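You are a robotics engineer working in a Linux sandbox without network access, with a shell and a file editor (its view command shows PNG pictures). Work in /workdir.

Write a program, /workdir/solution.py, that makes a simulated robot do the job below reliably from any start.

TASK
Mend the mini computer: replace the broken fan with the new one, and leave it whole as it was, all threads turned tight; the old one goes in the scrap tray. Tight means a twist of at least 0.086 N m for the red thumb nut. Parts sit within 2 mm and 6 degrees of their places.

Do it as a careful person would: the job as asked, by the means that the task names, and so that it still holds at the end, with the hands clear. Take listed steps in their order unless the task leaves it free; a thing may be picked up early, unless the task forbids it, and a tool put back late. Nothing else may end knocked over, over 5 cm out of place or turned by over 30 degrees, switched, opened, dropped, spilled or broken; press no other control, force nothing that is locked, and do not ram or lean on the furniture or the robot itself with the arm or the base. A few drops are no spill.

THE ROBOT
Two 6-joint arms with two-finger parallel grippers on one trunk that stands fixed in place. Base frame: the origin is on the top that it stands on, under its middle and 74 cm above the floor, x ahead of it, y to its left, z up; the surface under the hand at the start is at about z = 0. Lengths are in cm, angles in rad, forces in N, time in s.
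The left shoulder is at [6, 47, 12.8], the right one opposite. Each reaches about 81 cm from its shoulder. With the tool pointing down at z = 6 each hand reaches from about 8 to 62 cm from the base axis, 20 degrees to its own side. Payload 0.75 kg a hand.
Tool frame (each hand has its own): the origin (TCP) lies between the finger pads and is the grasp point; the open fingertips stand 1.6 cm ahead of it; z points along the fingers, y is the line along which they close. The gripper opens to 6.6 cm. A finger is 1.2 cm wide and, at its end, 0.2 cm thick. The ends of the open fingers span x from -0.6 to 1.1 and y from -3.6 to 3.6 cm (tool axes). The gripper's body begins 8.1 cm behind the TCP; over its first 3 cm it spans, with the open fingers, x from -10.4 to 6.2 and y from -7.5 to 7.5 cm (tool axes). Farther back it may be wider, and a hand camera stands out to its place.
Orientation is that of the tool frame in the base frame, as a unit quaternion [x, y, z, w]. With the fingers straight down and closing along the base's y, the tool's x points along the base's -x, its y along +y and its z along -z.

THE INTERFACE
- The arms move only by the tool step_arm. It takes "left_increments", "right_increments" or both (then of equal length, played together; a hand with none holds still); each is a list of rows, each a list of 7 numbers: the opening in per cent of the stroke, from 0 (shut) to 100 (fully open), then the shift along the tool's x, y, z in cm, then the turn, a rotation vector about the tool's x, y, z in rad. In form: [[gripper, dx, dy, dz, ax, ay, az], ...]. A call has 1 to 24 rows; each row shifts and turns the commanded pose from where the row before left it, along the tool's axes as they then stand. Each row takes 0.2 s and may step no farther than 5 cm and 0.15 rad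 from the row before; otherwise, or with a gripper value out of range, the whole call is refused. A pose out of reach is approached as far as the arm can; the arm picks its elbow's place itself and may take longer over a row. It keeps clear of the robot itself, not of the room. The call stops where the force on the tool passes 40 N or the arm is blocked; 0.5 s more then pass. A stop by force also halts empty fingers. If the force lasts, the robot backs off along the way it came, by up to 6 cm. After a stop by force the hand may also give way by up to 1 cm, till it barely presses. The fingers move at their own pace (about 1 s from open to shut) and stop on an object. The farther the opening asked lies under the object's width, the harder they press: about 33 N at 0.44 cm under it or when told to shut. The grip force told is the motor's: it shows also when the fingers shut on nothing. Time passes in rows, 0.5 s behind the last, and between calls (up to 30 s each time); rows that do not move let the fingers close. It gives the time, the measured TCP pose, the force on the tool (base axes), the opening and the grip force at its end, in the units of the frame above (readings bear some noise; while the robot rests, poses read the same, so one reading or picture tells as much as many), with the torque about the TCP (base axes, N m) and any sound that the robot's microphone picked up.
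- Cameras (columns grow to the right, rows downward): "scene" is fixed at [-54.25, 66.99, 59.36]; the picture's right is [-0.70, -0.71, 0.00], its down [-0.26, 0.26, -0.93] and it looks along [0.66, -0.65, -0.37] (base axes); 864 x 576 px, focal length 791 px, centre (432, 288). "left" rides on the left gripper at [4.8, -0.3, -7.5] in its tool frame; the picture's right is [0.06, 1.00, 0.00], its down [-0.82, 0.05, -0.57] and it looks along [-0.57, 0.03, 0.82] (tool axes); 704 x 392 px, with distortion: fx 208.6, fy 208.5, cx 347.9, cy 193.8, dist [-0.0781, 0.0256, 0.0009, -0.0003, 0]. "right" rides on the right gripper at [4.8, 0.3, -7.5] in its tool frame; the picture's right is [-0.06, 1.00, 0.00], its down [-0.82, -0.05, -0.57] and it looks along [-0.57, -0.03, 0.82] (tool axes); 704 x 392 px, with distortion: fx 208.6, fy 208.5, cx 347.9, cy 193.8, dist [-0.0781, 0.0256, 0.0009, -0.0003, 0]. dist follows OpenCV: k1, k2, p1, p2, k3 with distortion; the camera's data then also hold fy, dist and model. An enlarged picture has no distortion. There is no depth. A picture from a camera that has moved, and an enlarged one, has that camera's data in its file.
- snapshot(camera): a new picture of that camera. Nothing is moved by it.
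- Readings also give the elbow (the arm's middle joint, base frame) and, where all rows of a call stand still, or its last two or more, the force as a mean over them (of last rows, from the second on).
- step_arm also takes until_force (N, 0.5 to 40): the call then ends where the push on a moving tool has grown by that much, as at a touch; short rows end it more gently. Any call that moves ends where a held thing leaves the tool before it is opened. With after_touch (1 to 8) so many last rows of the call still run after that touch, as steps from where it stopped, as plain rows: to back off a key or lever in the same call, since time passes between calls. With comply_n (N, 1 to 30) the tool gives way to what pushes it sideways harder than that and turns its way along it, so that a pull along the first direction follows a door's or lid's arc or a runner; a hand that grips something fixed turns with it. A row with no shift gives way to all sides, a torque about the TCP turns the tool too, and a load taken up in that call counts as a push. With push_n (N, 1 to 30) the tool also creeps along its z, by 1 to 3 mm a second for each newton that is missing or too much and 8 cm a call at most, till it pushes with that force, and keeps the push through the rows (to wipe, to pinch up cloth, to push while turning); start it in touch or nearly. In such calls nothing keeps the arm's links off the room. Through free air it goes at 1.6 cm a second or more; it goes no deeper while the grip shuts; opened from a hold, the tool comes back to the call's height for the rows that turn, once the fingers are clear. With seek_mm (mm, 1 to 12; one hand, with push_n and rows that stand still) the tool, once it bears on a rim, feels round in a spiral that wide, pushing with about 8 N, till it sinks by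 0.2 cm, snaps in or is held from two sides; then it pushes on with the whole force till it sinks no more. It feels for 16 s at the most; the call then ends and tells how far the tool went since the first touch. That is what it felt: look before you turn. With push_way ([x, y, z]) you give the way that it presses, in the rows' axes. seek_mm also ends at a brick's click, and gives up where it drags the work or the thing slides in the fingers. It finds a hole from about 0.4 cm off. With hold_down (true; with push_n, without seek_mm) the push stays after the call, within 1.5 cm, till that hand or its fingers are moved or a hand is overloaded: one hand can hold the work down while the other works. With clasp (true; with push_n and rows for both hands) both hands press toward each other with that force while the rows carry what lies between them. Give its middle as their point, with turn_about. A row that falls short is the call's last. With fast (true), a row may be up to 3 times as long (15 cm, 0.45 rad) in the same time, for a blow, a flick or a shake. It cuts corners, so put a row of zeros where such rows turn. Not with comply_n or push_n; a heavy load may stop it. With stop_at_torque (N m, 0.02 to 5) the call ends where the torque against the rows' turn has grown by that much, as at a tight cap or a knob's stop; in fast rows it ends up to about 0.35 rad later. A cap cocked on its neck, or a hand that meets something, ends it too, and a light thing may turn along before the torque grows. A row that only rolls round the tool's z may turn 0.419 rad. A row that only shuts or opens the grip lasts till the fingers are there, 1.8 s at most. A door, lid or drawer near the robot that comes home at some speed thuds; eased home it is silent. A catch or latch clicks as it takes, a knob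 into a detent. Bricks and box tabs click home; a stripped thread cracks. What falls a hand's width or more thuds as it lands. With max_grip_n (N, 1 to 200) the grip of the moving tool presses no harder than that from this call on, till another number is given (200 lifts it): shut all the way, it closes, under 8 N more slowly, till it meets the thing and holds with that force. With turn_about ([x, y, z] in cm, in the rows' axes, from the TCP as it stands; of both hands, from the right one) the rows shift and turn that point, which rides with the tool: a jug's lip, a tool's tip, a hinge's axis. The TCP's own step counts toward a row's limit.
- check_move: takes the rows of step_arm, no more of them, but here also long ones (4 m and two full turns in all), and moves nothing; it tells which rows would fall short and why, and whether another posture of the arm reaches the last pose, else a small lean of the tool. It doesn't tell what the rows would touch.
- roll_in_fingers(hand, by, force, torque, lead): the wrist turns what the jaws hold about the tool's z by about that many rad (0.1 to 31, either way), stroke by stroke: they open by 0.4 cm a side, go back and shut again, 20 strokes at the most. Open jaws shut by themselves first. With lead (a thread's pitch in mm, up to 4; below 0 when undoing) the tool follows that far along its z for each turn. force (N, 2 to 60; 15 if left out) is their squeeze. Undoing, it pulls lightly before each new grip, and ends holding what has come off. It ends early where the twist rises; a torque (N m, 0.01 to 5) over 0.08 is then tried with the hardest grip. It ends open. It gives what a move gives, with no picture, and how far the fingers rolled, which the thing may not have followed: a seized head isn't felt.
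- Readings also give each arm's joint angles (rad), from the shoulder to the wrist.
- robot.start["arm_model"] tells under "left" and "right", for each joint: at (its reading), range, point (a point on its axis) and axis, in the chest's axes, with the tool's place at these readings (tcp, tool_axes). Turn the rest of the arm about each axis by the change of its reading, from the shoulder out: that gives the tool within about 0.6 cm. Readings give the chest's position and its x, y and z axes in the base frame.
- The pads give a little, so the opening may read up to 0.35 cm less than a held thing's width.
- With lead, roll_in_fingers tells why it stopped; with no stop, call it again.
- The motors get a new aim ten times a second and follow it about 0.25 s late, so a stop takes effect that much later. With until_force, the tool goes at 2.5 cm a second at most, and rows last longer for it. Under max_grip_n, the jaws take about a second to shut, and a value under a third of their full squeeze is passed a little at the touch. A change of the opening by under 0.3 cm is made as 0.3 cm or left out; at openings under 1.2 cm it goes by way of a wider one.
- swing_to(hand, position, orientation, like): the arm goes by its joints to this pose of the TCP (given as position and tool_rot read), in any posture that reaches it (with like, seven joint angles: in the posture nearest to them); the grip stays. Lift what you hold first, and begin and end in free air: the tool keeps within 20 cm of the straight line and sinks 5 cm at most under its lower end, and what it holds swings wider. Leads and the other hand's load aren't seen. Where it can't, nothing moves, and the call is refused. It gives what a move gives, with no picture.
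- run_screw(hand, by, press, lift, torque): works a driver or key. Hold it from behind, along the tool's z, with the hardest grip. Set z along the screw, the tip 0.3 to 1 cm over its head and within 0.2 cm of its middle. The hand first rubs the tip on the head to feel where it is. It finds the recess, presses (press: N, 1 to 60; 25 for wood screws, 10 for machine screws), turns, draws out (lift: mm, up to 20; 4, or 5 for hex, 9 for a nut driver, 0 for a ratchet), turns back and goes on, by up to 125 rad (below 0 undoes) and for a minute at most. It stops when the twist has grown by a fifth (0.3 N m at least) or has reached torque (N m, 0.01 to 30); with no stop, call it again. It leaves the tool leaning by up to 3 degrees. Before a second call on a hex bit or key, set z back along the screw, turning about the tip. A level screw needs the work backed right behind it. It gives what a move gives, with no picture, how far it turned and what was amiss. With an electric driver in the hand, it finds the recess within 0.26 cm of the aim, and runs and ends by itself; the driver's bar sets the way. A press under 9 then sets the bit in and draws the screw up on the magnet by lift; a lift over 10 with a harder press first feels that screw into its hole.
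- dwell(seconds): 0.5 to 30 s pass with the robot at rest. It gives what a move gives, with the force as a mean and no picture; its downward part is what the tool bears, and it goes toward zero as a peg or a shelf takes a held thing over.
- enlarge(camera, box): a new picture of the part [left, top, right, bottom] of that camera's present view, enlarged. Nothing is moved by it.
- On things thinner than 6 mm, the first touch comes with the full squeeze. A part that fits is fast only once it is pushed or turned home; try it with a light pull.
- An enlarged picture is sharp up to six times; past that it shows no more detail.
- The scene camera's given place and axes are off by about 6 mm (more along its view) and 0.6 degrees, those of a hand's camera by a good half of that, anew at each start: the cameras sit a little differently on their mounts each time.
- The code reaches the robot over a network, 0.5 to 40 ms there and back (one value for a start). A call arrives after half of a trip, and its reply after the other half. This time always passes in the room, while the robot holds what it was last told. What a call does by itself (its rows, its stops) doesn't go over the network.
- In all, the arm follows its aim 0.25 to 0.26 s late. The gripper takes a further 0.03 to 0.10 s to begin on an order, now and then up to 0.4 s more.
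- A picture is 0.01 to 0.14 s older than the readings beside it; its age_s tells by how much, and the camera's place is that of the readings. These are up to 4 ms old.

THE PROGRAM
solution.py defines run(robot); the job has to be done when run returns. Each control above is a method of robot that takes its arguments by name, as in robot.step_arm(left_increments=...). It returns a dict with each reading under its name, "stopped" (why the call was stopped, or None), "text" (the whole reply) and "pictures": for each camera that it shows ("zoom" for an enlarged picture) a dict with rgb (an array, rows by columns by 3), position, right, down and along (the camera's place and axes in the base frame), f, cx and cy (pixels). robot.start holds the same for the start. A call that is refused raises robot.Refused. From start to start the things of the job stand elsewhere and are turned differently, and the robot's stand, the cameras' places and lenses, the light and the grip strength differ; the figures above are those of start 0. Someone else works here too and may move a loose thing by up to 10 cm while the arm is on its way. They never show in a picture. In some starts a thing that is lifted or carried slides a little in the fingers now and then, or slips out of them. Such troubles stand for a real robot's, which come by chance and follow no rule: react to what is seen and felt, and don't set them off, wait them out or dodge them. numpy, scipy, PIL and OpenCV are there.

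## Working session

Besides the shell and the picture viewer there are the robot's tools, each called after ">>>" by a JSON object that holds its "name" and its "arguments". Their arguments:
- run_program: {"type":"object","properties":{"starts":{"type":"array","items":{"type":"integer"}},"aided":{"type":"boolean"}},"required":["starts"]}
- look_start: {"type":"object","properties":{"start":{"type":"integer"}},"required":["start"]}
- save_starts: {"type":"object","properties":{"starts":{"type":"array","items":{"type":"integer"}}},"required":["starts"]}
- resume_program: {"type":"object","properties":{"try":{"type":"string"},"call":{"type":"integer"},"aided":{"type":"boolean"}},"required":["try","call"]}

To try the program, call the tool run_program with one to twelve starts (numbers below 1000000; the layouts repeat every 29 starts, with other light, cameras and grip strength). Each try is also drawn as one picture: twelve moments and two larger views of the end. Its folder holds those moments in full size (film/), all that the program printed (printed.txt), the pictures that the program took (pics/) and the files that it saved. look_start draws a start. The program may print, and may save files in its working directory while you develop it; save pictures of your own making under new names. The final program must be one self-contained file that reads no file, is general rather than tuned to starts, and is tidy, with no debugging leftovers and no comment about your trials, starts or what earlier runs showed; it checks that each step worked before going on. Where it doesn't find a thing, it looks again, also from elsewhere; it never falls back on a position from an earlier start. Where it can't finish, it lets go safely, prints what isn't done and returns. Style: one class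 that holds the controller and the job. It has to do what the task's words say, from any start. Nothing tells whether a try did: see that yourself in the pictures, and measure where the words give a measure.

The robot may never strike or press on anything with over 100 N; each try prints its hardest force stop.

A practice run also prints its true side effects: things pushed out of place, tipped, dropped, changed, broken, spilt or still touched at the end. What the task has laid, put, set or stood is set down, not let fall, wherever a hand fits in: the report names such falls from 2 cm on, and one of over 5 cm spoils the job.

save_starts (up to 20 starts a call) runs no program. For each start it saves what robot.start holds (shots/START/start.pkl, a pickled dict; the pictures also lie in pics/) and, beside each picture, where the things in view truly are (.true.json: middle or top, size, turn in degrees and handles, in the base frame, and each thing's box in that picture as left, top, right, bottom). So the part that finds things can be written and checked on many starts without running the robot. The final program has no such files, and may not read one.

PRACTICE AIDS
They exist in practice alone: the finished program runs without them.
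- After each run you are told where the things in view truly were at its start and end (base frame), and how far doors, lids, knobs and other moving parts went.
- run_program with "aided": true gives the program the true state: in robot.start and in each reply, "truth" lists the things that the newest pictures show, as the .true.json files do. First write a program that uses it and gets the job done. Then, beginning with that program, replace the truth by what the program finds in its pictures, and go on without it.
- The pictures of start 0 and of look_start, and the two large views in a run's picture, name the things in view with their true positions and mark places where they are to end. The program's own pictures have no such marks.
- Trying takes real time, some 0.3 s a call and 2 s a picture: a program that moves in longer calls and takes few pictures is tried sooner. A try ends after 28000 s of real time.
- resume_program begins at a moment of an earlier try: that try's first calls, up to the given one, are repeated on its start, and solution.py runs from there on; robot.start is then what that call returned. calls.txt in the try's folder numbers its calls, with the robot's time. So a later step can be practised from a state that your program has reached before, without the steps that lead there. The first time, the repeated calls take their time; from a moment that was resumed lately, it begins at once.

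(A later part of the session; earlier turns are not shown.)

View /workdir/m1.png

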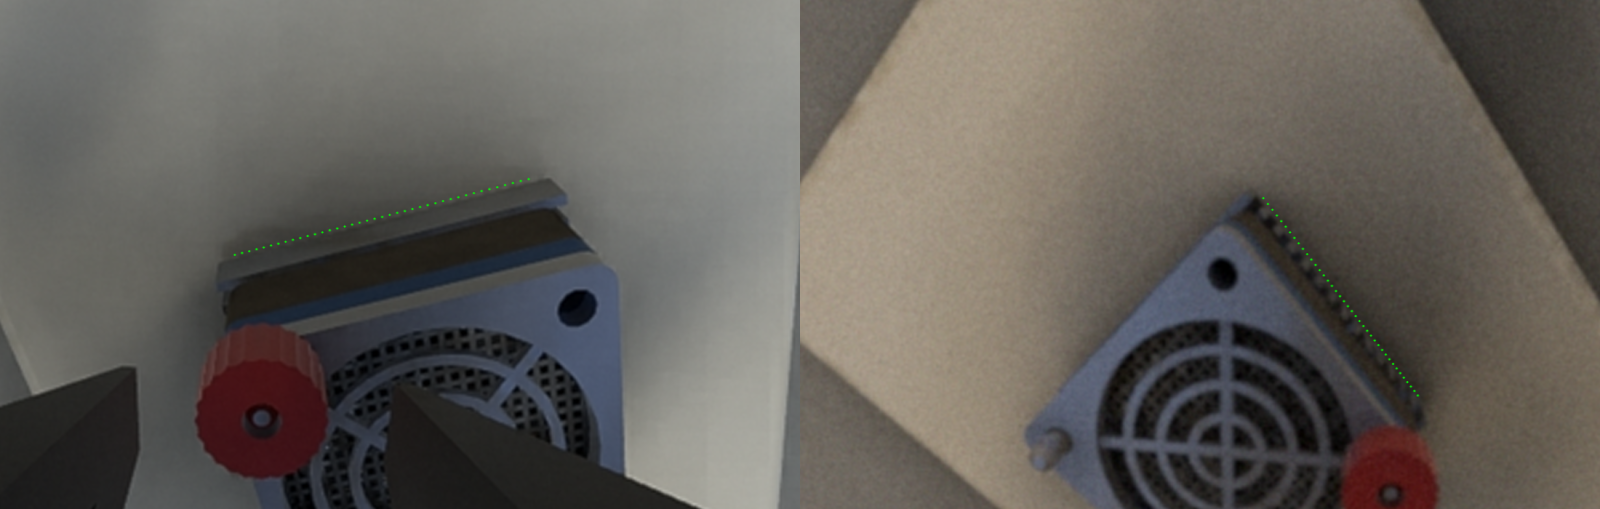

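```bash
cd /workdir; wc -l dev/*.py; cat dev/geo.py dev/things.py
```

```text
    17 dev/a1.py
    22 dev/a2.py
    42 dev/a3.py
    16 dev/a4.py
     8 dev/a5.py
    11 dev/a6.py
    52 dev/a7.py
     8 dev/b1.py
    18 dev/b2.py
    22 dev/b3.py
    26 dev/b4.py
    26 dev/b5.py
    16 dev/b6.py
    10 dev/b7.py
    32 dev/both.py
     9 dev/c1.py
     8 dev/c2.py
    17 dev/c3.py
     8 dev/c4.py
     9 dev/c5.py
   246 dev/ctl.py
    32 dev/e1.py
    32 dev/e2.py
    30 dev/e3.py
    11 dev/e4.py
    18 dev/f1.py
    20 dev/f2.py
    13 dev/g1.py
    28 dev/g2.py
    23 dev/g3.py
   389 dev/geo.py
    50 dev/harness.py
   453 dev/job.py
    32 dev/kin.py
     8 dev/lag.py
    16 dev/mk.py
     8 dev/mont.py
    51 dev/off.py
    22 dev/p1.py
    23 dev/p2.py
    23 dev/s2.py
   260 dev/see.py
    12 dev/sl.py
     4 dev/sub.py
    55 dev/things.py
     7 dev/v.py
    59 dev/vis0.py
    93 dev/x.py
    42 dev/x1.py
    42 dev/x10.py
    30 dev/x11.py
    58 dev/x12.py
    58 dev/x13.py
    61 dev/x14.py
    31 dev/x2.py
    24 dev/x3.py
    17 dev/x4.py
    51 dev/x5.py
    40 dev/x6.py
    23 dev/x7.py
    43 dev/x8.py
    73 dev/x9.py
    20 dev/y1.py
  3008 total
"""Replace the fan of the mini computer.

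Lengths are in cm, angles in rad.  A pose is a 4 x 4 matrix.  A thing's own frame has its origin
in the middle of its underside.
"""
from contextlib import suppress
from itertools import product
from types import SimpleNamespace

import cv2
import numpy as np
from scipy.optimize import least_squares
from scipy.spatial.transform import Rotation


# ---------------------------------------------------------------- poses

def pose(shift=(0, 0, 0), turn=(0, 0, 0)):
    """Pose from a position and a rotation vector."""
    T = np.eye(4)
    T[:3, :3] = Rotation.from_rotvec(turn).as_matrix()
    T[:3, 3] = shift
    return T


def level(x, y, z, yaw=0.0):
    return pose((x, y, z), (0, 0, yaw))


def inv(T):
    out = np.eye(4)
    out[:3, :3] = T[:3, :3].T
    out[:3, 3] = -T[:3, :3].T @ T[:3, 3]
    return out


def apply(T, points):
    return np.asarray(points, float) @ T[:3, :3].T + T[:3, 3]


def turn_of(T):
    return Rotation.from_matrix(T[:3, :3]).as_rotvec()


def yaw_of(T):
    return np.arctan2(T[1, 0], T[0, 0])


def tilt_of(T):
    return np.arccos(min(1.0, T[2, 2]))


def twist(T):
    """Position and rotation vector of a pose, as six numbers."""
    return np.r_[T[:3, 3], turn_of(T)]


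def nudge(T, step):
    return T @ pose(step[:3], step[3:])


def wrap(angle, period=2 * np.pi):
    return (angle + period / 2) % period - period / 2


def flat(T, z=0.0):
    """The level pose at that height which lies nearest to T."""
    return level(T[0, 3], T[1, 3], z, yaw_of(T))


DOWN = pose(turn=(0, np.pi, 0))       # fingers down, camera looking along +x


# ---------------------------------------------------------------- kinematics

JOINTS = [0, 1, 3, 4, 5, 6]           # the readings that belong to real joints
STIFFNESS = np.array([43, 265, 227, 78, 37, 10.4])     # of the joints, N m per rad


def forward(arm, q):
    """Tool pose and Jacobian at the joint angles q."""
    R, t, axes, points = np.eye(3), np.zeros(3), [], []
    turns = Rotation.from_rotvec(arm.axes * (q - arm.zero)[:, None]).as_matrix()
    for axis, point, turn in zip(arm.axes, arm.points, turns):
        axes.append(R @ axis)
        points.append(R @ point + t)
        t = t + R @ (point - turn @ point)
        R = R @ turn
    T = np.eye(4)
    T[:3, :3], T[:3, 3] = R, t
    T = T @ arm.tool
    return T, np.vstack([np.cross(axes, T[:3, 3] - np.array(points)).T, np.transpose(axes)])


def inverse(arm, goal, q):
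    """Joint angles near q that give the tool pose, or None."""
    q = np.array(q, float)
    for _ in range(60):
        T, jacobian = forward(arm, q)
        miss = np.r_[goal[:3, 3] - T[:3, 3], turn_of(goal @ inv(T))]
        if np.abs(miss).max() < 1e-6:
            return q
        step = np.linalg.lstsq(jacobian, miss, rcond=None)[0]
        q += step * min(1.0, 0.3 / np.abs(step).max())
    return None


def give(arm, q, point):
    """How far the joints, and a point on the tool, give way to one newton that pushes it upward."""
    T, jacobian = forward(arm, q)
    lever = jacobian[2] + np.cross(jacobian[3:].T, point - T[:3, 3])[:, 2]
    turns = lever / 100 / STIFFNESS
    return turns, lever @ turns


# ---------------------------------------------------------------- outlines and solids
# An outline is an array of edge points: position, tangent and the normal of the face that must
# be turned to the camera for the point to show.

UP = (0, 0, 1)


def line(a, b, n, face=UP):
    a, b = np.array(a, float), np.array(b, float)
    along = (np.arange(n) + 0.5) / n
    return np.c_[a + np.outer(along, b - a), np.tile(np.r_[(b - a) / np.linalg.norm(b - a), face], (n, 1))]


def ring(x, y, z, radius, n, side=0):
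    """A level circle; side is 1 for the foot of an outer wall and -1 for that of an inner wall."""
    a = (np.arange(n) + 0.5) / n * 2 * np.pi
    c, s, o = np.cos(a), np.sin(a), np.zeros(n)
    return np.c_[x + radius * c, y + radius * s, o + z, -s, c, o, side * c, side * s, o + (side == 0)]


def rectangle(half_x, half_y, z, corner, n):
    return np.vstack([side for s in (1, -1) for side in (
        line((s * half_x, corner - half_y, z), (s * half_x, half_y - corner, z), n),
        line((corner - half_x, s * half_y, z), (half_x - corner, s * half_y, z), n))])


def moved(T, outline):
    R = T[:3, :3].T
    return np.c_[apply(T, outline[:, :3]), outline[:, 3:6] @ R, outline[:, 6:] @ R]


def fourfold(*outlines):
    return np.vstack([moved(level(0, 0, 0, k * np.pi / 2), o) for k in range(4) for o in outlines])


def block(half_x, half_y, low, high):
    return np.array([(x, y, z) for x in (-half_x, half_x) for y in (-half_y, half_y) for z in (low, high)])


def drum(x, y, radius, low, high):
    return np.vstack([ring(x, y, z, radius, 16)[:, :3] for z in (low, high)])


def room(points, blocks):
    """Each point's distance from the nearest of the blocks, given as (pose, corner points)."""
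    gaps = []
    for frame, solid in blocks:
        local = apply(inv(frame), points)
        gaps.append(np.linalg.norm(local - np.clip(local, solid.min(0), solid.max(0)), axis=-1))
    return np.min(gaps, 0)


# ---------------------------------------------------------------- the hand

TIP = 1.6                             # fingertips ahead of the TCP
TIP_NEAR, TIP_FAR, TIP_THICK = 0.871, -0.132, 0.155


def finger_outline(width):
    parts = []
    for s in (1, -1):
        near, far = np.array([TIP_NEAR, s * width / 2, TIP]), np.array([TIP_FAR, s * width / 2, TIP])
        back = near + (0, s * TIP_THICK, 0)
        up_back, up_far = np.array([0.182, s * 0.509, -1]), np.array([-0.349, s * 0.098, -1])
        face = (1, 0, -1)
        parts += [line(0.9 * near + 0.1 * far, 0.1 * near + 0.9 * far, 20, face),
                  line(back + 0.08 * up_back, back + 0.9 * up_back, 20, face),
                  line(far + 0.1 * up_far, far + 2.0 * up_far, 20, face)]
    return np.vstack(parts)


def finger_solids(width):
    """Corner points of convex solids that cover what the fingers hide from the hand camera."""
    solids = []
    for s in (1, -1):
        y = width / 2
        tip = [(TIP_NEAR, y, TIP), (TIP_FAR, y, TIP), (TIP_NEAR, y + TIP_THICK, TIP),
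               (1.8, y + 2.7, -3.4), (-2.6, y + 0.6, -5.4), (1.9, y + 0.5, -4.0)]
        root = [(2.85, y + 0.5, -4.2), (2.85, y + 3.6, -4.2), (-2.6, y + 0.6, -5.4),
                (2.0, y + 6.0, -6.0), (2.0, y + 0.5, -7.0)]
        solids += [np.array(tip) * (1, s, 1), np.array(root) * (1, s, 1)]
    return solids


def hand_solids(opening):
    """Blocks that cover the hand: the fingers in slices, their rail, the camera, a bracket, the wrist."""
    spans = [(max(TIP_FAR - 0.35 * back, -2.6), min(TIP_NEAR + 0.18 * back, 2.6),
              min(opening / 2 + TIP_THICK + 0.51 * back, 7.5), TIP - back, TIP - back + 0.5)
             for back in np.arange(0.5, 10.1, 0.5)]
    spans += [(-2.6, 2.6, 7.5, -11.1, -8.1), (2.6, 6.2, 1.6, -11.1, -7.0),
              (-10.4, -2.6, 2.2, -13.5, -9.5), (-3.8, 3.8, 3.8, -22.0, -11.1)]
    return [block((near - far) / 2, half, low, high) + ((near + far) / 2, 0, 0) for far, near, half, low, high in spans]


def hand_points(opening):
    """Points spread through the hand, at most 1.5 cm apart."""
    grids = [np.meshgrid(*(np.linspace(low, high, int((high - low) / 1.5) + 2)
                           for low, high in zip(solid.min(0), solid.max(0)))) for solid in hand_solids(opening)]
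    return np.vstack([np.reshape(grid, (3, -1)).T for grid in grids])


def pressing(point, bearing, back):
    """Pose of the tool that leans on a point along a bearing (back = 0), or is on its way there (up to 1)."""
    return (level(0, 0, 8 * back) @ level(*point, bearing) @ pose(turn=(0, -1.08 - 0.17 * back, 0))
            @ DOWN @ pose((-TIP_NEAR, 0, -TIP - 9 * back)))


# ---------------------------------------------------------------- pictures

def project(pic, points):
    """Pixels of points that are given in the camera's frame."""
    u = points[..., :2] / np.maximum(points[..., 2:], 0.05)
    if pic.get('dist') is not None:
        k1, k2, p1, p2, k3 = pic['dist']
        x, y = u[..., 0], u[..., 1]
        r2 = np.minimum(x * x + y * y, 6.0)
        s = 1 + r2 * (k1 + r2 * (k2 + r2 * k3))
        u = np.stack([x * s + 2 * p1 * x * y + p2 * (r2 + 2 * x * x),
                      y * s + 2 * p2 * x * y + p1 * (r2 + 2 * y * y)], -1)
    return u * (pic['f'], pic.get('fy', pic['f'])) + (pic['cx'] - 0.5, pic['cy'] - 0.5)


def view_of(pic, camera, solids=()):
    """A picture made ready for edge finding; solids (camera frame) hide what lies behind them."""
    rgb = np.asarray(pic['rgb'])
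    view = SimpleNamespace(pic=pic, camera=camera, rgb=rgb, free=np.ones(rgb.shape[:2], np.uint8))
    view.smooth = cv2.GaussianBlur(np.sqrt(rgb.astype(np.float32) * 255 + 255), (0, 0), 0.8)
    view.free[:3] = view.free[-3:] = view.free[:, :3] = view.free[:, -3:] = 0
    return hiding(view, solids)


def hiding(view, solids):
    """The same view with more solids (camera frame) masked out."""
    free = view.free.copy()
    for solid in solids:
        hull = cv2.convexHull(np.clip(project(view.pic, solid), -20000, 20000).round().astype(np.int32))
        cv2.fillConvexPoly(free, hull, 0)
        cv2.polylines(free, [hull], True, 0, 7)
    return SimpleNamespace(**{**vars(view), 'free': free})


def showing(view, outline, T):
    """The points of an outline that the view shows, with the thing at T in the camera's frame."""
    seen = moved(T, outline)
    u = project(view.pic, seen[:, :3]).round().astype(int)
    h, w = view.free.shape
    ok = (seen[:, 2] > 1) & (u >= 0).all(1) & (u[:, 0] < w) & (u[:, 1] < h)
    ok &= (seen[:, :3] * seen[:, 6:]).sum(1) < -0.06 * np.linalg.norm(seen[:, :3], axis=1)
    ok[ok] = view.free[u[ok, 1], u[ok, 0]] > 0
    return outline[ok]


def nearest_edges(view, outline, T, reach):
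    """Search across each outline point for a picture edge: its pixel, the normal, and if found."""
    u = project(view.pic, apply(T, outline[:, :3]))
    along = project(view.pic, apply(T, outline[:, :3] + 0.01 * outline[:, 3:6])) - u
    along /= np.linalg.norm(along, axis=1, keepdims=True) + 1e-12
    normal = np.c_[along[:, 1], -along[:, 0]]
    steps = np.arange(-reach - 1, reach + 1.01, 0.5)
    grid = (u[:, None, None] + steps[None, :, None, None] * normal[:, None, None]
            + np.array([-1.5, 0, 1.5])[None, None, :, None] * along[:, None, None])
    grid = grid.astype(np.float32).reshape(len(u), -1, 2)
    strip = cv2.remap(view.smooth, grid[..., 0], grid[..., 1], cv2.INTER_LINEAR, borderMode=cv2.BORDER_REPLICATE)
    strip = strip.reshape(len(u), len(steps), 3, 3).mean(2)
    slope = np.linalg.norm(strip[:, 2:] - strip[:, :-2], axis=2)
    steps, inner = steps[1:-1], slope[:, 1:-1]
    peaks = (inner >= slope[:, 2:]) & (inner > slope[:, :-2]) & (inner > 2.0)
    merit = peaks * np.sqrt(inner) * np.exp(-0.5 * (steps[1:-1] / (0.7 * reach)) ** 2)
    k, i = merit.argmax(1) + 1, np.arange(len(u))
    a, b, c = slope[i, k - 1], slope[i, k], slope[i, k + 1]
    offset = steps[k] + 0.25 * np.clip((a - c) / np.minimum(a - 2 * b + c, -1e-9), -1, 1)
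    return u + offset[:, None] * normal, normal, merit.max(1) > 0


def fit(view, outline, start, spread, reaches=(6, 4, 3, 2, 2)):
    """Fit a thing's pose (camera frame) to the picture's edges.

    spread tells how far the pose may lie from start, along and about the thing's own axes.
    Gives the pose and the share of the visible outline that lies on edges.
    """
    T, prior = start, np.diag(1 / np.square(spread))
    for reach in reaches:
        seen = showing(view, outline, T)
        if len(seen) < 12:
            return T, 0.0
        points = seen[:, :3]
        edge, normal, found = nearest_edges(view, seen, T, reach)
        for _ in range(3):
            u = project(view.pic, apply(T, points))
            miss = ((edge - u) * normal).sum(1)
            slopes = np.stack([((project(view.pic, apply(nudge(T, d), points)) - u) * normal).sum(1)
                               for d in np.eye(6) * 1e-4], 1) * 1e4
            weight = found / (1 + (miss / (0.25 * reach)) ** 2) / (0.5 * reach) ** 2
            T = nudge(T, np.linalg.solve(slopes.T @ (slopes * weight[:, None]) + prior,
                                         slopes.T @ (weight * miss) - prior @ twist(inv(start) @ T)))
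    return T, float(np.mean(found & (np.abs(miss) < 0.8)))


def from_above(view, frame, half, cell):
    """The picture laid out on a square of the xy plane of frame, and which cells it shows."""
    g = np.arange(-half, half + cell / 2, cell)
    x, y = np.meshgrid(g, g)
    points = apply(inv(view.camera) @ frame, np.stack([x, y, 0 * x], -1))
    u = project(view.pic, points).astype(np.float32)
    blur = 0.4 * cell * view.pic['f'] / max(np.median(points[..., 2]), 5.0)
    smooth = cv2.GaussianBlur(view.smooth, (0, 0), blur) if blur > 0.8 else view.smooth
    shown = cv2.remap(view.free, u[..., 0], u[..., 1], cv2.INTER_NEAREST) * (points[..., 2] > 1)
    return cv2.remap(smooth, u[..., 0], u[..., 1], cv2.INTER_LINEAR, borderMode=cv2.BORDER_REPLICATE), shown


def tinted(image, hue):
    """Which pixels of a smoothed picture are strongly coloured in that hue (degrees)."""
    hsv = cv2.cvtColor(np.square(image / 256), cv2.COLOR_RGB2HSV)
    return (np.abs(wrap(hsv[..., 0] - hue, 360)) < 18) & (hsv[..., 1] > 0.4)


def matches(view, model, frame, reach, yaws, cell, count, apart):
    """Poses on the plane of frame where the model's top edges lie on picture edges, the best first."""
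    outline = model.parts[0][0]
    top = outline[(np.abs(outline[:, 2] - model.height) < 0.2) & (outline[:, 8] > 0.5)]
    size = int(np.ceil(np.hypot(top[:, 0], top[:, 1]).max() / cell)) + 1
    steps = int(np.ceil(reach / cell))
    image, shown = from_above(view, frame @ level(0, 0, model.height), (size + steps) * cell, cell)
    gx, gy = (cv2.Sobel(image, cv2.CV_32F, *d, scale=1 / 8) for d in ((1, 0), (0, 1)))
    gain = shown / ((gx * gx + gy * gy).sum(2) + 9.0)
    field = np.dstack([(gx * gx - gy * gy).sum(2) * gain, 2 * (gx * gy).sum(2) * gain]).astype(np.float32)
    field = cv2.GaussianBlur(field, (0, 0), 0.7)
    scores = []
    for yaw in yaws:
        turned = moved(level(0, 0, 0, yaw), top)
        col, row = (turned[:, :2] / cell + size).round().astype(int).T
        tx, ty = turned[:, 3], turned[:, 4]
        stencil = np.zeros((2 * size + 1, 2 * size + 1, 2), np.float32)
        np.add.at(stencil, (row, col), np.c_[ty * ty - tx * tx, -2 * tx * ty] / len(top))
        scores.append(cv2.matchTemplate(field, stencil, cv2.TM_CCORR))
    best, which = np.max(scores, 0), np.argmax(scores, 0)
    if model.hue is not None:
        share = cv2.blur((tinted(image, model.hue) * shown).astype(np.float32), (int(1.5 * size),) * 2)
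        best *= np.minimum(share[size:-size, size:-size] / 0.15, 1)
    found = []
    for _ in range(count):
        row, col = np.unravel_index(best.argmax(), best.shape)
        if best[row, col] < 0.1:
            break
        found.append(frame @ level((col - steps) * cell, (row - steps) * cell, 0, yaws[which[row, col]]))
        cv2.circle(best, (int(col), int(row)), int(apart / cell), 0, -1)
    return found


def track(view, model, T, spread, reaches=(6, 4, 3, 2, 2), parts=None):
    """Fit a model, or only its first parts, starting from the pose T (camera frame)."""
    middle = level(0, 0, model.height)
    outline = np.vstack([showing(hiding(view, [apply(T, s) for s in solids]), part, T)
                         for part, solids in model.parts[:parts]])
    T, share = fit(view, moved(inv(middle), outline), T @ middle, spread, reaches)
    return T @ inv(middle), share


def locate(view, model, guess, reach, turn, doubt):
    """Search a view for a model near a guess (base frame); doubt is that of the camera's tilt.

    Gives the best pose (camera frame) and its share of edges.
    """
    spread = (0.5, 0.5, 0.2 + 15 * doubt, doubt, doubt, 0.1)
    yaws = np.arange(-int(turn / 0.06), int(turn / 0.06) + 1) * 0.06
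    best = (None, 0.0)
    for rise in sorted(np.arange(-4, 5) * 0.45, key=abs)[:1 + 2 * int(1 + 45 * doubt)]:
        for place in matches(view, model, guess @ level(0, 0, rise), reach, yaws, model.cell, 2, 0.6):
            T, share = track(view, model, inv(view.camera) @ place, spread, (8, 6, 4, 3, 2), 1)
            if share > 0.4:
                best = max(best, track(view, model, T, spread, (8, 5, 3, 2, 2)), key=lambda found: found[1])
            if best[1] > 0.8:
                return best
    return best


# ---------------------------------------------------------------- the things
# A model has parts, each an outline with the solids that can hide it; the first part is the one
# searched for, on a grid of that cell size.  period is the turn after which it looks the same.

HALF = 2.5                            # half the side of the fans, the filter and the guard
STUDS = np.array([(-2.0, -2.0, 0.0), (2.0, 2.0, 0.0)])
CASE_TOP, SINK_TOP, STUD_TOP = 3.97, 5.2, 8.8
NUT_RADIUS, NUT_HEIGHT = 0.8, 1.1
THREAD = 0.42                         # how far a nut rises before it is free
TIGHT = 0.086                         # the least twist of a tight nut, N m
TRAY_FLOOR = 0.4
CASE_WEIGHT = 11.0
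HARDEST = 200                         # a grip limit that limits nothing


def plate_outline(height, opening):
    return np.vstack([fourfold(line((HALF, -2.1, height), (HALF, 2.1, height), 30), ring(2, 2, height, 0.22, 16)),
                      ring(0, 0, height, opening, 100)])


CASE = rectangle(7.975, 6.47, CASE_TOP, 0.5, 55)
CASE_SOLID, STACK_SOLID = block(8, 6.5, 0, CASE_TOP), block(2.7, 2.7, 0, STUD_TOP)
GUARD = np.vstack([plate_outline(0.5, 2.18)]
                  + [ring(0, 0, 0.33, r + s, n) for r, n in ((0.6, 16), (1.145, 28), (1.69, 40)) for s in (-0.09, 0.09)])
FILTER = plate_outline(0.6, 2.285)
FAN = np.vstack([plate_outline(1.5, 2.28), ring(0, 0, 1.47, 0.905, 48), ring(0, 0, 1.47, 0.2, 12)])
NUT = np.vstack([ring(0, 0, NUT_HEIGHT - 0.02, 0.78, 48), ring(0, 0, NUT_HEIGHT - 0.02, 0.225, 16),
                 ring(0, 0, 0.02, 0.78, 40, side=1)])
TRAY = rectangle(5.45, 6.45, 2.75, 1.2, 40)


def new_thing(name, outline, solid, period, hue=None, cell=0.06, bite=0.0, squeeze=HARDEST, stud=None):
    """pose is where the thing lies loose, place where it sits in the computer's frame, and astray that it
    has to be looked for.  The fingers take it with their tips bite below its top, and with that squeeze."""
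    return SimpleNamespace(name=name, parts=[(outline, [])], solid=solid, height=solid[:, 2].max(),
                           width=np.ptp(solid[:, 0]).round(1), period=period, hue=hue, cell=cell, bite=bite,
                           squeeze=squeeze, stud=stud, pose=None, place=None, astray=False)


def new_plate(name, outline, height, bite, hue=None):
    return new_thing(name, outline, block(HALF, HALF, 0, height), np.pi / 2, hue, bite=bite)


def new_nut(stud):
    solid = np.vstack([drum(0, 0, NUT_RADIUS, 0, NUT_HEIGHT), ((NUT_RADIUS, 0, 0), (-NUT_RADIUS, 0, 0))])
    return new_thing('thumb nut', NUT, solid, 0.0, hue=0, cell=0.05, bite=0.72, squeeze=15, stud=stud)


def grip_on(thing, yaw, near=(0, 0, 0)):
    """The tool's pose in the frame of a thing that it takes: a nut in line with the wrist, a plate with
    the pads toward the point near."""
    ahead = 0.0 if thing.stud is not None else 0.8 * np.dot((np.cos(yaw), np.sin(yaw), 0), near) + 0.37
    return level(0, 0, thing.height - thing.bite + TIP, yaw) @ DOWN @ pose((-ahead, 0, 0))
```

```bash
cd /workdir; cat dev/ctl.py
```

```text
MOUNTS = {'left': pose((4.8, -0.29, -7.43), np.radians((-28.07, -26.42, 83.60))),
          'right': pose((4.8, 0.29, -7.43), np.radians((-26.90, -28.50, 90.23)))}
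MAST = [(np.eye(4), block(5, 5, 0, 6)), (np.eye(4), block(3, 3, 0, 60))]
DITHER = np.array([0.016, 0.026, -0.021, 0.031, 0.023, 0.039])     # beyond each joint's friction
QUARTERS, TWELFTHS = np.arange(4) * np.pi / 2, np.arange(12) * np.pi / 6
REACH = 59.5                          # from shoulder to wrist, with the elbow still bent a little
WRIST = (0, 0, -20)                   # in the tool's frame
ROLL = 2.9                            # how far the wrist is rolled either way
FULL_OPEN = 6.6
CLEAR = 13.0                          # at this height the tool passes over everything with its load
HOLD_FORCE = 32.0                     # of the hand that holds the computer down


class Mender:
    """Works both arms.  The worker does all the work on the computer; the helper holds it down and
    carries what lies beyond the worker's reach.  A step that goes wrong raises RuntimeError."""

    def __init__(self, robot):
        self.robot = robot
        self.now = robot.start
        self.arms = [self.new_arm(hand) for hand in ('left', 'right')]
        self.worker, self.helper = self.arms
        self.scene = SimpleNamespace(hand='scene', doubt=0.02, held=None, turn=np.eye(4))
        self.pc, self.lost = None, False      # the computer's pose, and whether it has to be looked for
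        self.fixtures = list(MAST)
        self.binding = STUDS[0]       # the stud on which plates are taken to bind, till one shows otherwise
        self.way_back = []            # the helper's aims on its way to pressing on the computer
        self.tray = new_thing('scrap tray', TRAY, block(5.5, 6.5, 0, 2.8), np.pi, hue=46, cell=0.12)
        self.old_fan = new_plate('broken fan', FAN, 1.5, 1.1)
        self.new_fan = new_plate('new fan', FAN, 1.5, 1.1, hue=18)
        self.filter = new_plate('dust filter', FILTER, 0.6, 0.42, hue=215)
        self.guard = new_plate('finger guard', GUARD, 0.5, 0.34)
        self.nuts = [new_nut(stud) for stud in STUDS]
        self.things = [self.old_fan, self.new_fan, self.filter, self.guard, *self.nuts, self.tray]
        for thing in (self.old_fan, self.filter, self.guard, *self.nuts):
            thing.place = self.seat(thing)

    def new_arm(self, hand):
        """An arm's model and state.  aim is the joint angles last commanded, lag how far the joints
        sag behind it, offset the error of their readings, hold the pose of the held thing in the hand."""
        model, chest = self.now['arm_model'][hand], np.array(self.now['chest position'])
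        tool = pose(model['tcp'] + chest, Rotation.from_matrix(np.transpose(model['tool_axes'])).as_rotvec())
        axes, points = np.array(model['axis'])[JOINTS], np.array(model['point'])[JOINTS] + chest
        signs = np.r_[np.ones(5), -np.sign(axes[5] @ tool[:3, 2])]      # so that both wrists roll the same way
        axes[5], points[5] = -tool[:3, 2], tool[:3, 3]
        arm = SimpleNamespace(
            hand=hand, signs=signs, zero=signs * np.array(model['at'])[JOINTS], points=points,
            axes=axes / np.linalg.norm(axes, axis=1, keepdims=True), tool=tool, shoulder=np.r_[points[0, :2], chest[2]],
            offset=np.zeros(6), lag=np.zeros(6), mount=MOUNTS[hand], doubt=0.08, opening=FULL_OPEN,
            held=None, hold=None, parked=False, gauged=False)
        arm.aim = self.joints(arm)
        return arm

    def other(self, arm):
        return self.helper if arm is self.worker else self.worker

    # ------------------------------------------------------------ readings
    def joints(self, arm):
        """Joint angles as read, taken from the pose reading, which is the finer one."""
        rough = arm.signs * np.array(self.now[arm.hand + '_joint angles'])[JOINTS]
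        read = pose(self.now[arm.hand + '_position'], Rotation.from_quat(self.now[arm.hand + '_tool_rot']).as_rotvec())
        fine = inverse(arm, read, rough)
        return rough if fine is None else fine

    def tool(self, arm):
        return forward(arm, self.joints(arm) + arm.offset)[0]

    def width(self, arm):
        return self.now[arm.hand + '_gripper_width']

    def lift(self, arm):
        """The upward force on the tool."""
        return self.now.get(arm.hand + '_mean force', self.now[arm.hand + '_ft_force'])[2]

    # ------------------------------------------------------------ motion
    def play(self, arm, path, **options):
        """Lead the aim through joint angles, one row each."""
        rows = []
        for q in path:
            step = twist(inv(forward(arm, arm.aim)[0]) @ forward(arm, q)[0])
            most = 0.41 if np.abs(step[:5]).max() < 1e-7 else 0.14
            pieces = int(max(np.linalg.norm(step[:3]) / 4.5, np.abs(q - arm.aim).max() / 0.41,
                             np.linalg.norm(step[3:]) / most)) + 1
            places = [forward(arm, arm.aim + (q - arm.aim) * k / pieces)[0] for k in range(pieces + 1)]
            rows += [[100 * arm.opening / FULL_OPEN, *twist(inv(a) @ b).round(6).tolist()]
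                     for a, b in zip(places, places[1:])]
            arm.aim = np.array(q)
        for first in range(0, len(rows), 24):
            self.now = self.robot.step_arm(**{arm.hand + '_increments': rows[first:first + 24]}, **options)
            if self.now['stopped'] or 'out of reach' in self.now['text']:
                print('CUT', self.now['stopped'], [l for l in self.now['text'].split('\n') if 'out of reach' in l])  #D
                arm.aim, arm.lag = self.joints(arm), np.zeros(6)
                raise RuntimeError(f"the {arm.hand} arm stopped: {self.now['stopped'] or 'out of reach'}")

    def glide(self, arm, end, rows, **options):
        """Lead the aim evenly to those joint angles and let the arm catch up."""
        self.play(arm, [arm.aim + (end - arm.aim) * min(1, (k + 1) / rows) for k in range(rows + 2)], **options)

    def aimed(self, arm):
        """The true pose of the tool that the aim stands for."""
        return forward(arm, arm.aim - arm.lag + arm.offset)[0]

    def aim_for(self, arm, goal, near=None):
        """The aim that brings the tool to a true pose."""
        q = inverse(arm, goal, (arm.aim if near is None else near) - arm.lag + arm.offset)
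        if q is None:
            raise RuntimeError('a place is out of reach')
        return q - arm.offset + arm.lag

    def move(self, arm, goal, stride=2.5):
        """Go along a straight line to a true pose, rolling the way that the wrist's range allows."""
        start = self.aimed(arm)
        shift, turn = goal[:3, 3] - start[:3, 3], turn_of(inv(start) @ goal)
        n = int(max(np.linalg.norm(shift) / 2, np.linalg.norm(turn) / 0.3)) + 1
        knots = [arm.aim]
        for s in np.arange(1, n + 1) / n:
            knots.append(self.aim_for(arm, pose(shift * s) @ start @ pose(turn=turn * s), knots[-1]))
        knots = np.array(knots)
        unwind = np.clip(wrap(knots[-1, 5]), -3.0, 3.0) - knots[-1, 5]
        knots[:, 5] += np.linspace(0, unwind, n + 1)
        rows = int(max(np.linalg.norm(shift) / stride, np.linalg.norm(turn + (0, 0, unwind)) / 0.13)) + 1
        at = np.arange(1, rows + 3) / rows * n
        self.play(arm, np.transpose([np.interp(at, np.arange(n + 1), k) for k in knots.T]))

    def swing(self, arm, q):
        """Go to an aim joint by joint, as is needed to bend the wrist over to its other side."""
        T = forward(arm, q)[0]
        self.now = self.robot.swing_to(hand=arm.hand, position=T[:3, 3].tolist(),
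                                       like=np.insert(arm.signs * q, 2, 0).tolist(),
                                       orientation=Rotation.from_matrix(T[:3, :3]).as_quat().tolist())
        arm.aim, arm.lag = q, np.zeros(6)
        if self.now['stopped'] or np.abs(self.joints(arm) - q).max() > 0.3:
            print('SWING', q, self.joints(arm), self.now['stopped'])  #D
            arm.aim = self.joints(arm)
            raise RuntimeError(f'the {arm.hand} arm did not swing round')

    def shake(self, arm, end, size=1.0, rows=22):
        """Take the aim to end under a dying dither, which leaves no joint held off by its friction."""
        start = arm.aim
        self.play(arm, [start + (end - start) * min(1, (k + 1) / 6) + DITHER * size * (-1) ** k * (1 - k / rows)
                        for k in range(rows)] + [end, end])

    def settle(self, arm, goal, within=0.1, height=0.2, tries=8):
        """Bring the tool to a true pose, that closely sideways and in height."""
        for n in range(tries):
            self.shake(arm, self.aim_for(arm, goal))
            arm.lag = np.clip(arm.lag + (arm.aim - self.joints(arm) - arm.lag) * max(0.8 / (n + 1), 0.25), -0.04, 0.04)
            miss = twist(inv(goal) @ self.tool(arm))
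            if np.linalg.norm(miss * (1, 1, 0, 2, 2, 2)) < within and abs(miss[2]) < height:
                break
        print('  settle', n + 1, (miss * MM).round(1))  #D
        if np.linalg.norm(miss[:3]) > 0.5:
            raise RuntimeError(f'the {arm.hand} hand does not get to its place')

    def lowered(self, arm, depth):
        """The aim lowered by the shoulder alone, which disturbs the tool's place sideways the least."""
        return arm.aim - depth / forward(arm, arm.aim)[1][2, 1] * np.eye(6)[1]

    def dip(self, arm, depth):
        self.glide(arm, self.lowered(arm, depth), int(abs(depth) / 0.15) + 1)

    def relax(self, arm):
        """Stop pushing or pulling."""
        self.glide(arm, self.joints(arm) + arm.lag, 3)

    def roll(self, arm, end, stride=0.4):
        self.glide(arm, np.r_[arm.aim[:5], end], int(abs(end - arm.aim[5]) / stride) + 1)

    def jaws(self, arm, opening, **options):
        arm.opening = opening
        self.play(arm, [arm.aim] * 3, **options)

    # ------------------------------------------------------------ getting about
    def bearing(self, arm, T):
        """The direction in which a place lies from the arm's shoulder."""
        return np.arctan2(*(T[:3, 3] - arm.shoulder)[1::-1])

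    def distance(self, arm, T):
        return np.hypot(*(T[:3, 3] - arm.shoulder)[:2])

    def roll_for(self, arm, goal):
        """How far the wrist is rolled with the tool pointing down at that pose."""
        return abs(wrap(yaw_of(goal @ DOWN) - self.bearing(arm, goal)))

    def excess(self, arm, goal):
        """By how much a pose lies too far out, as a level shift."""
        wrist = apply(goal, WRIST) - arm.shoulder
        return wrist * (1, 1, 0) * max(0.0, 1 - np.sqrt(max(REACH ** 2 - wrist[2] ** 2, 0)) / np.hypot(*wrist[:2]))

    def drawn_in(self, arm, goal):
        return pose(-self.excess(arm, goal)) @ goal

    def rise(self, arm, height):
        here = self.aimed(arm)
        if here[2, 3] < height - 0.3:
            self.move(arm, self.drawn_in(arm, level(0, 0, height - here[2, 3]) @ here), 1.0)

    def travel(self, arm, goal):
        """Go to a pose over the things on the table and round the mast, the other arm out of the way."""
        self.park(self.other(arm))
        arm.parked = False
        self.cross(arm, goal)

    def cross(self, arm, goal):
        self.rise(arm, CLEAR)
        above = self.drawn_in(arm, level(0, 0, max(0.0, CLEAR - goal[2, 3])) @ goal)
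        here = self.aimed(arm)
        way = above[:3, 3] - here[:3, 3]
        share = -here[:2, 3] @ way[:2] / (way[:2] @ way[:2] + 1e-9)
        nearest = here[:3, 3] + share * way
        if 0.1 < share < 0.9 and np.hypot(*nearest[:2]) < 15:
            nearest[:2] *= 16 / np.hypot(*nearest[:2])
            self.move(arm, self.drawn_in(arm, level(*nearest, self.bearing(arm, pose(nearest))) @ DOWN))
        self.move(arm, above)
        if goal[2, 3] < CLEAR:
            self.move(arm, self.drawn_in(arm, goal), 1.0)

    def park(self, arm):
        if not arm.parked:
            self.cross(arm, level(28, 0.85 * arm.shoulder[1], 28) @ DOWN)
            arm.parked = True

    def obstacles(self, but=None):
        loose = [(thing.pose, thing.solid) for thing in self.things if thing.pose is not None and thing is not but]
        return self.fixtures + [(self.pc, CASE_SOLID), (self.pc, STACK_SOLID)] + loose

    def ease(self, arm, goal, but=None):
        """How good a tool pose is: the more room it has, and the less roll and stretch it needs."""
        gap, roll = room(apply(goal, hand_points(FULL_OPEN)), self.obstacles(but)).min(), self.roll_for(arm, goal)
        return min(gap, 2.5) - 0.25 * roll - 9 * (roll > 2.75) - 3 * np.linalg.norm(self.excess(arm, level(0, 0, 4) @ goal))

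    def free_spot(self, shared):
        """A bare place on the robot's side of the table, which both arms reach if it is to be shared."""
        spots = np.array([(x, y, 1.0) for x in np.arange(0, 24, 0.5) for y in np.arange(-40, 40, 0.5)])
        near, far = (np.hypot(*(spots - arm.shoulder)[:, :2].T) for arm in (self.worker, self.helper))
        stretch = np.maximum(near, far) if shared else near
        gap = room(spots, self.obstacles())
        merit = (3 * np.minimum(gap, 5.5) + 0.7 * np.minimum(gap, 8.5) - 0.5 * np.maximum(16 - np.hypot(*spots[:, :2].T), 0)
                 - 2 * np.maximum(22 - np.minimum(near, far), 0) - 0.5 * np.maximum(spots[:, 0] - 19, 0)
                 - 0.1 * np.maximum(stretch - 40, 0) - np.maximum(stretch - 54, 0) - 9 * np.maximum(stretch - 56.4, 0)
                 - 0.03 * np.hypot(*(spots - self.pc[:3, 3])[:, :2].T))
        if not shared:
            merit -= 0.5 * np.maximum(self.distance(self.helper, self.pc) + 5 - far, 0)
        return level(*spots[merit.argmax(), :2], 0)
```

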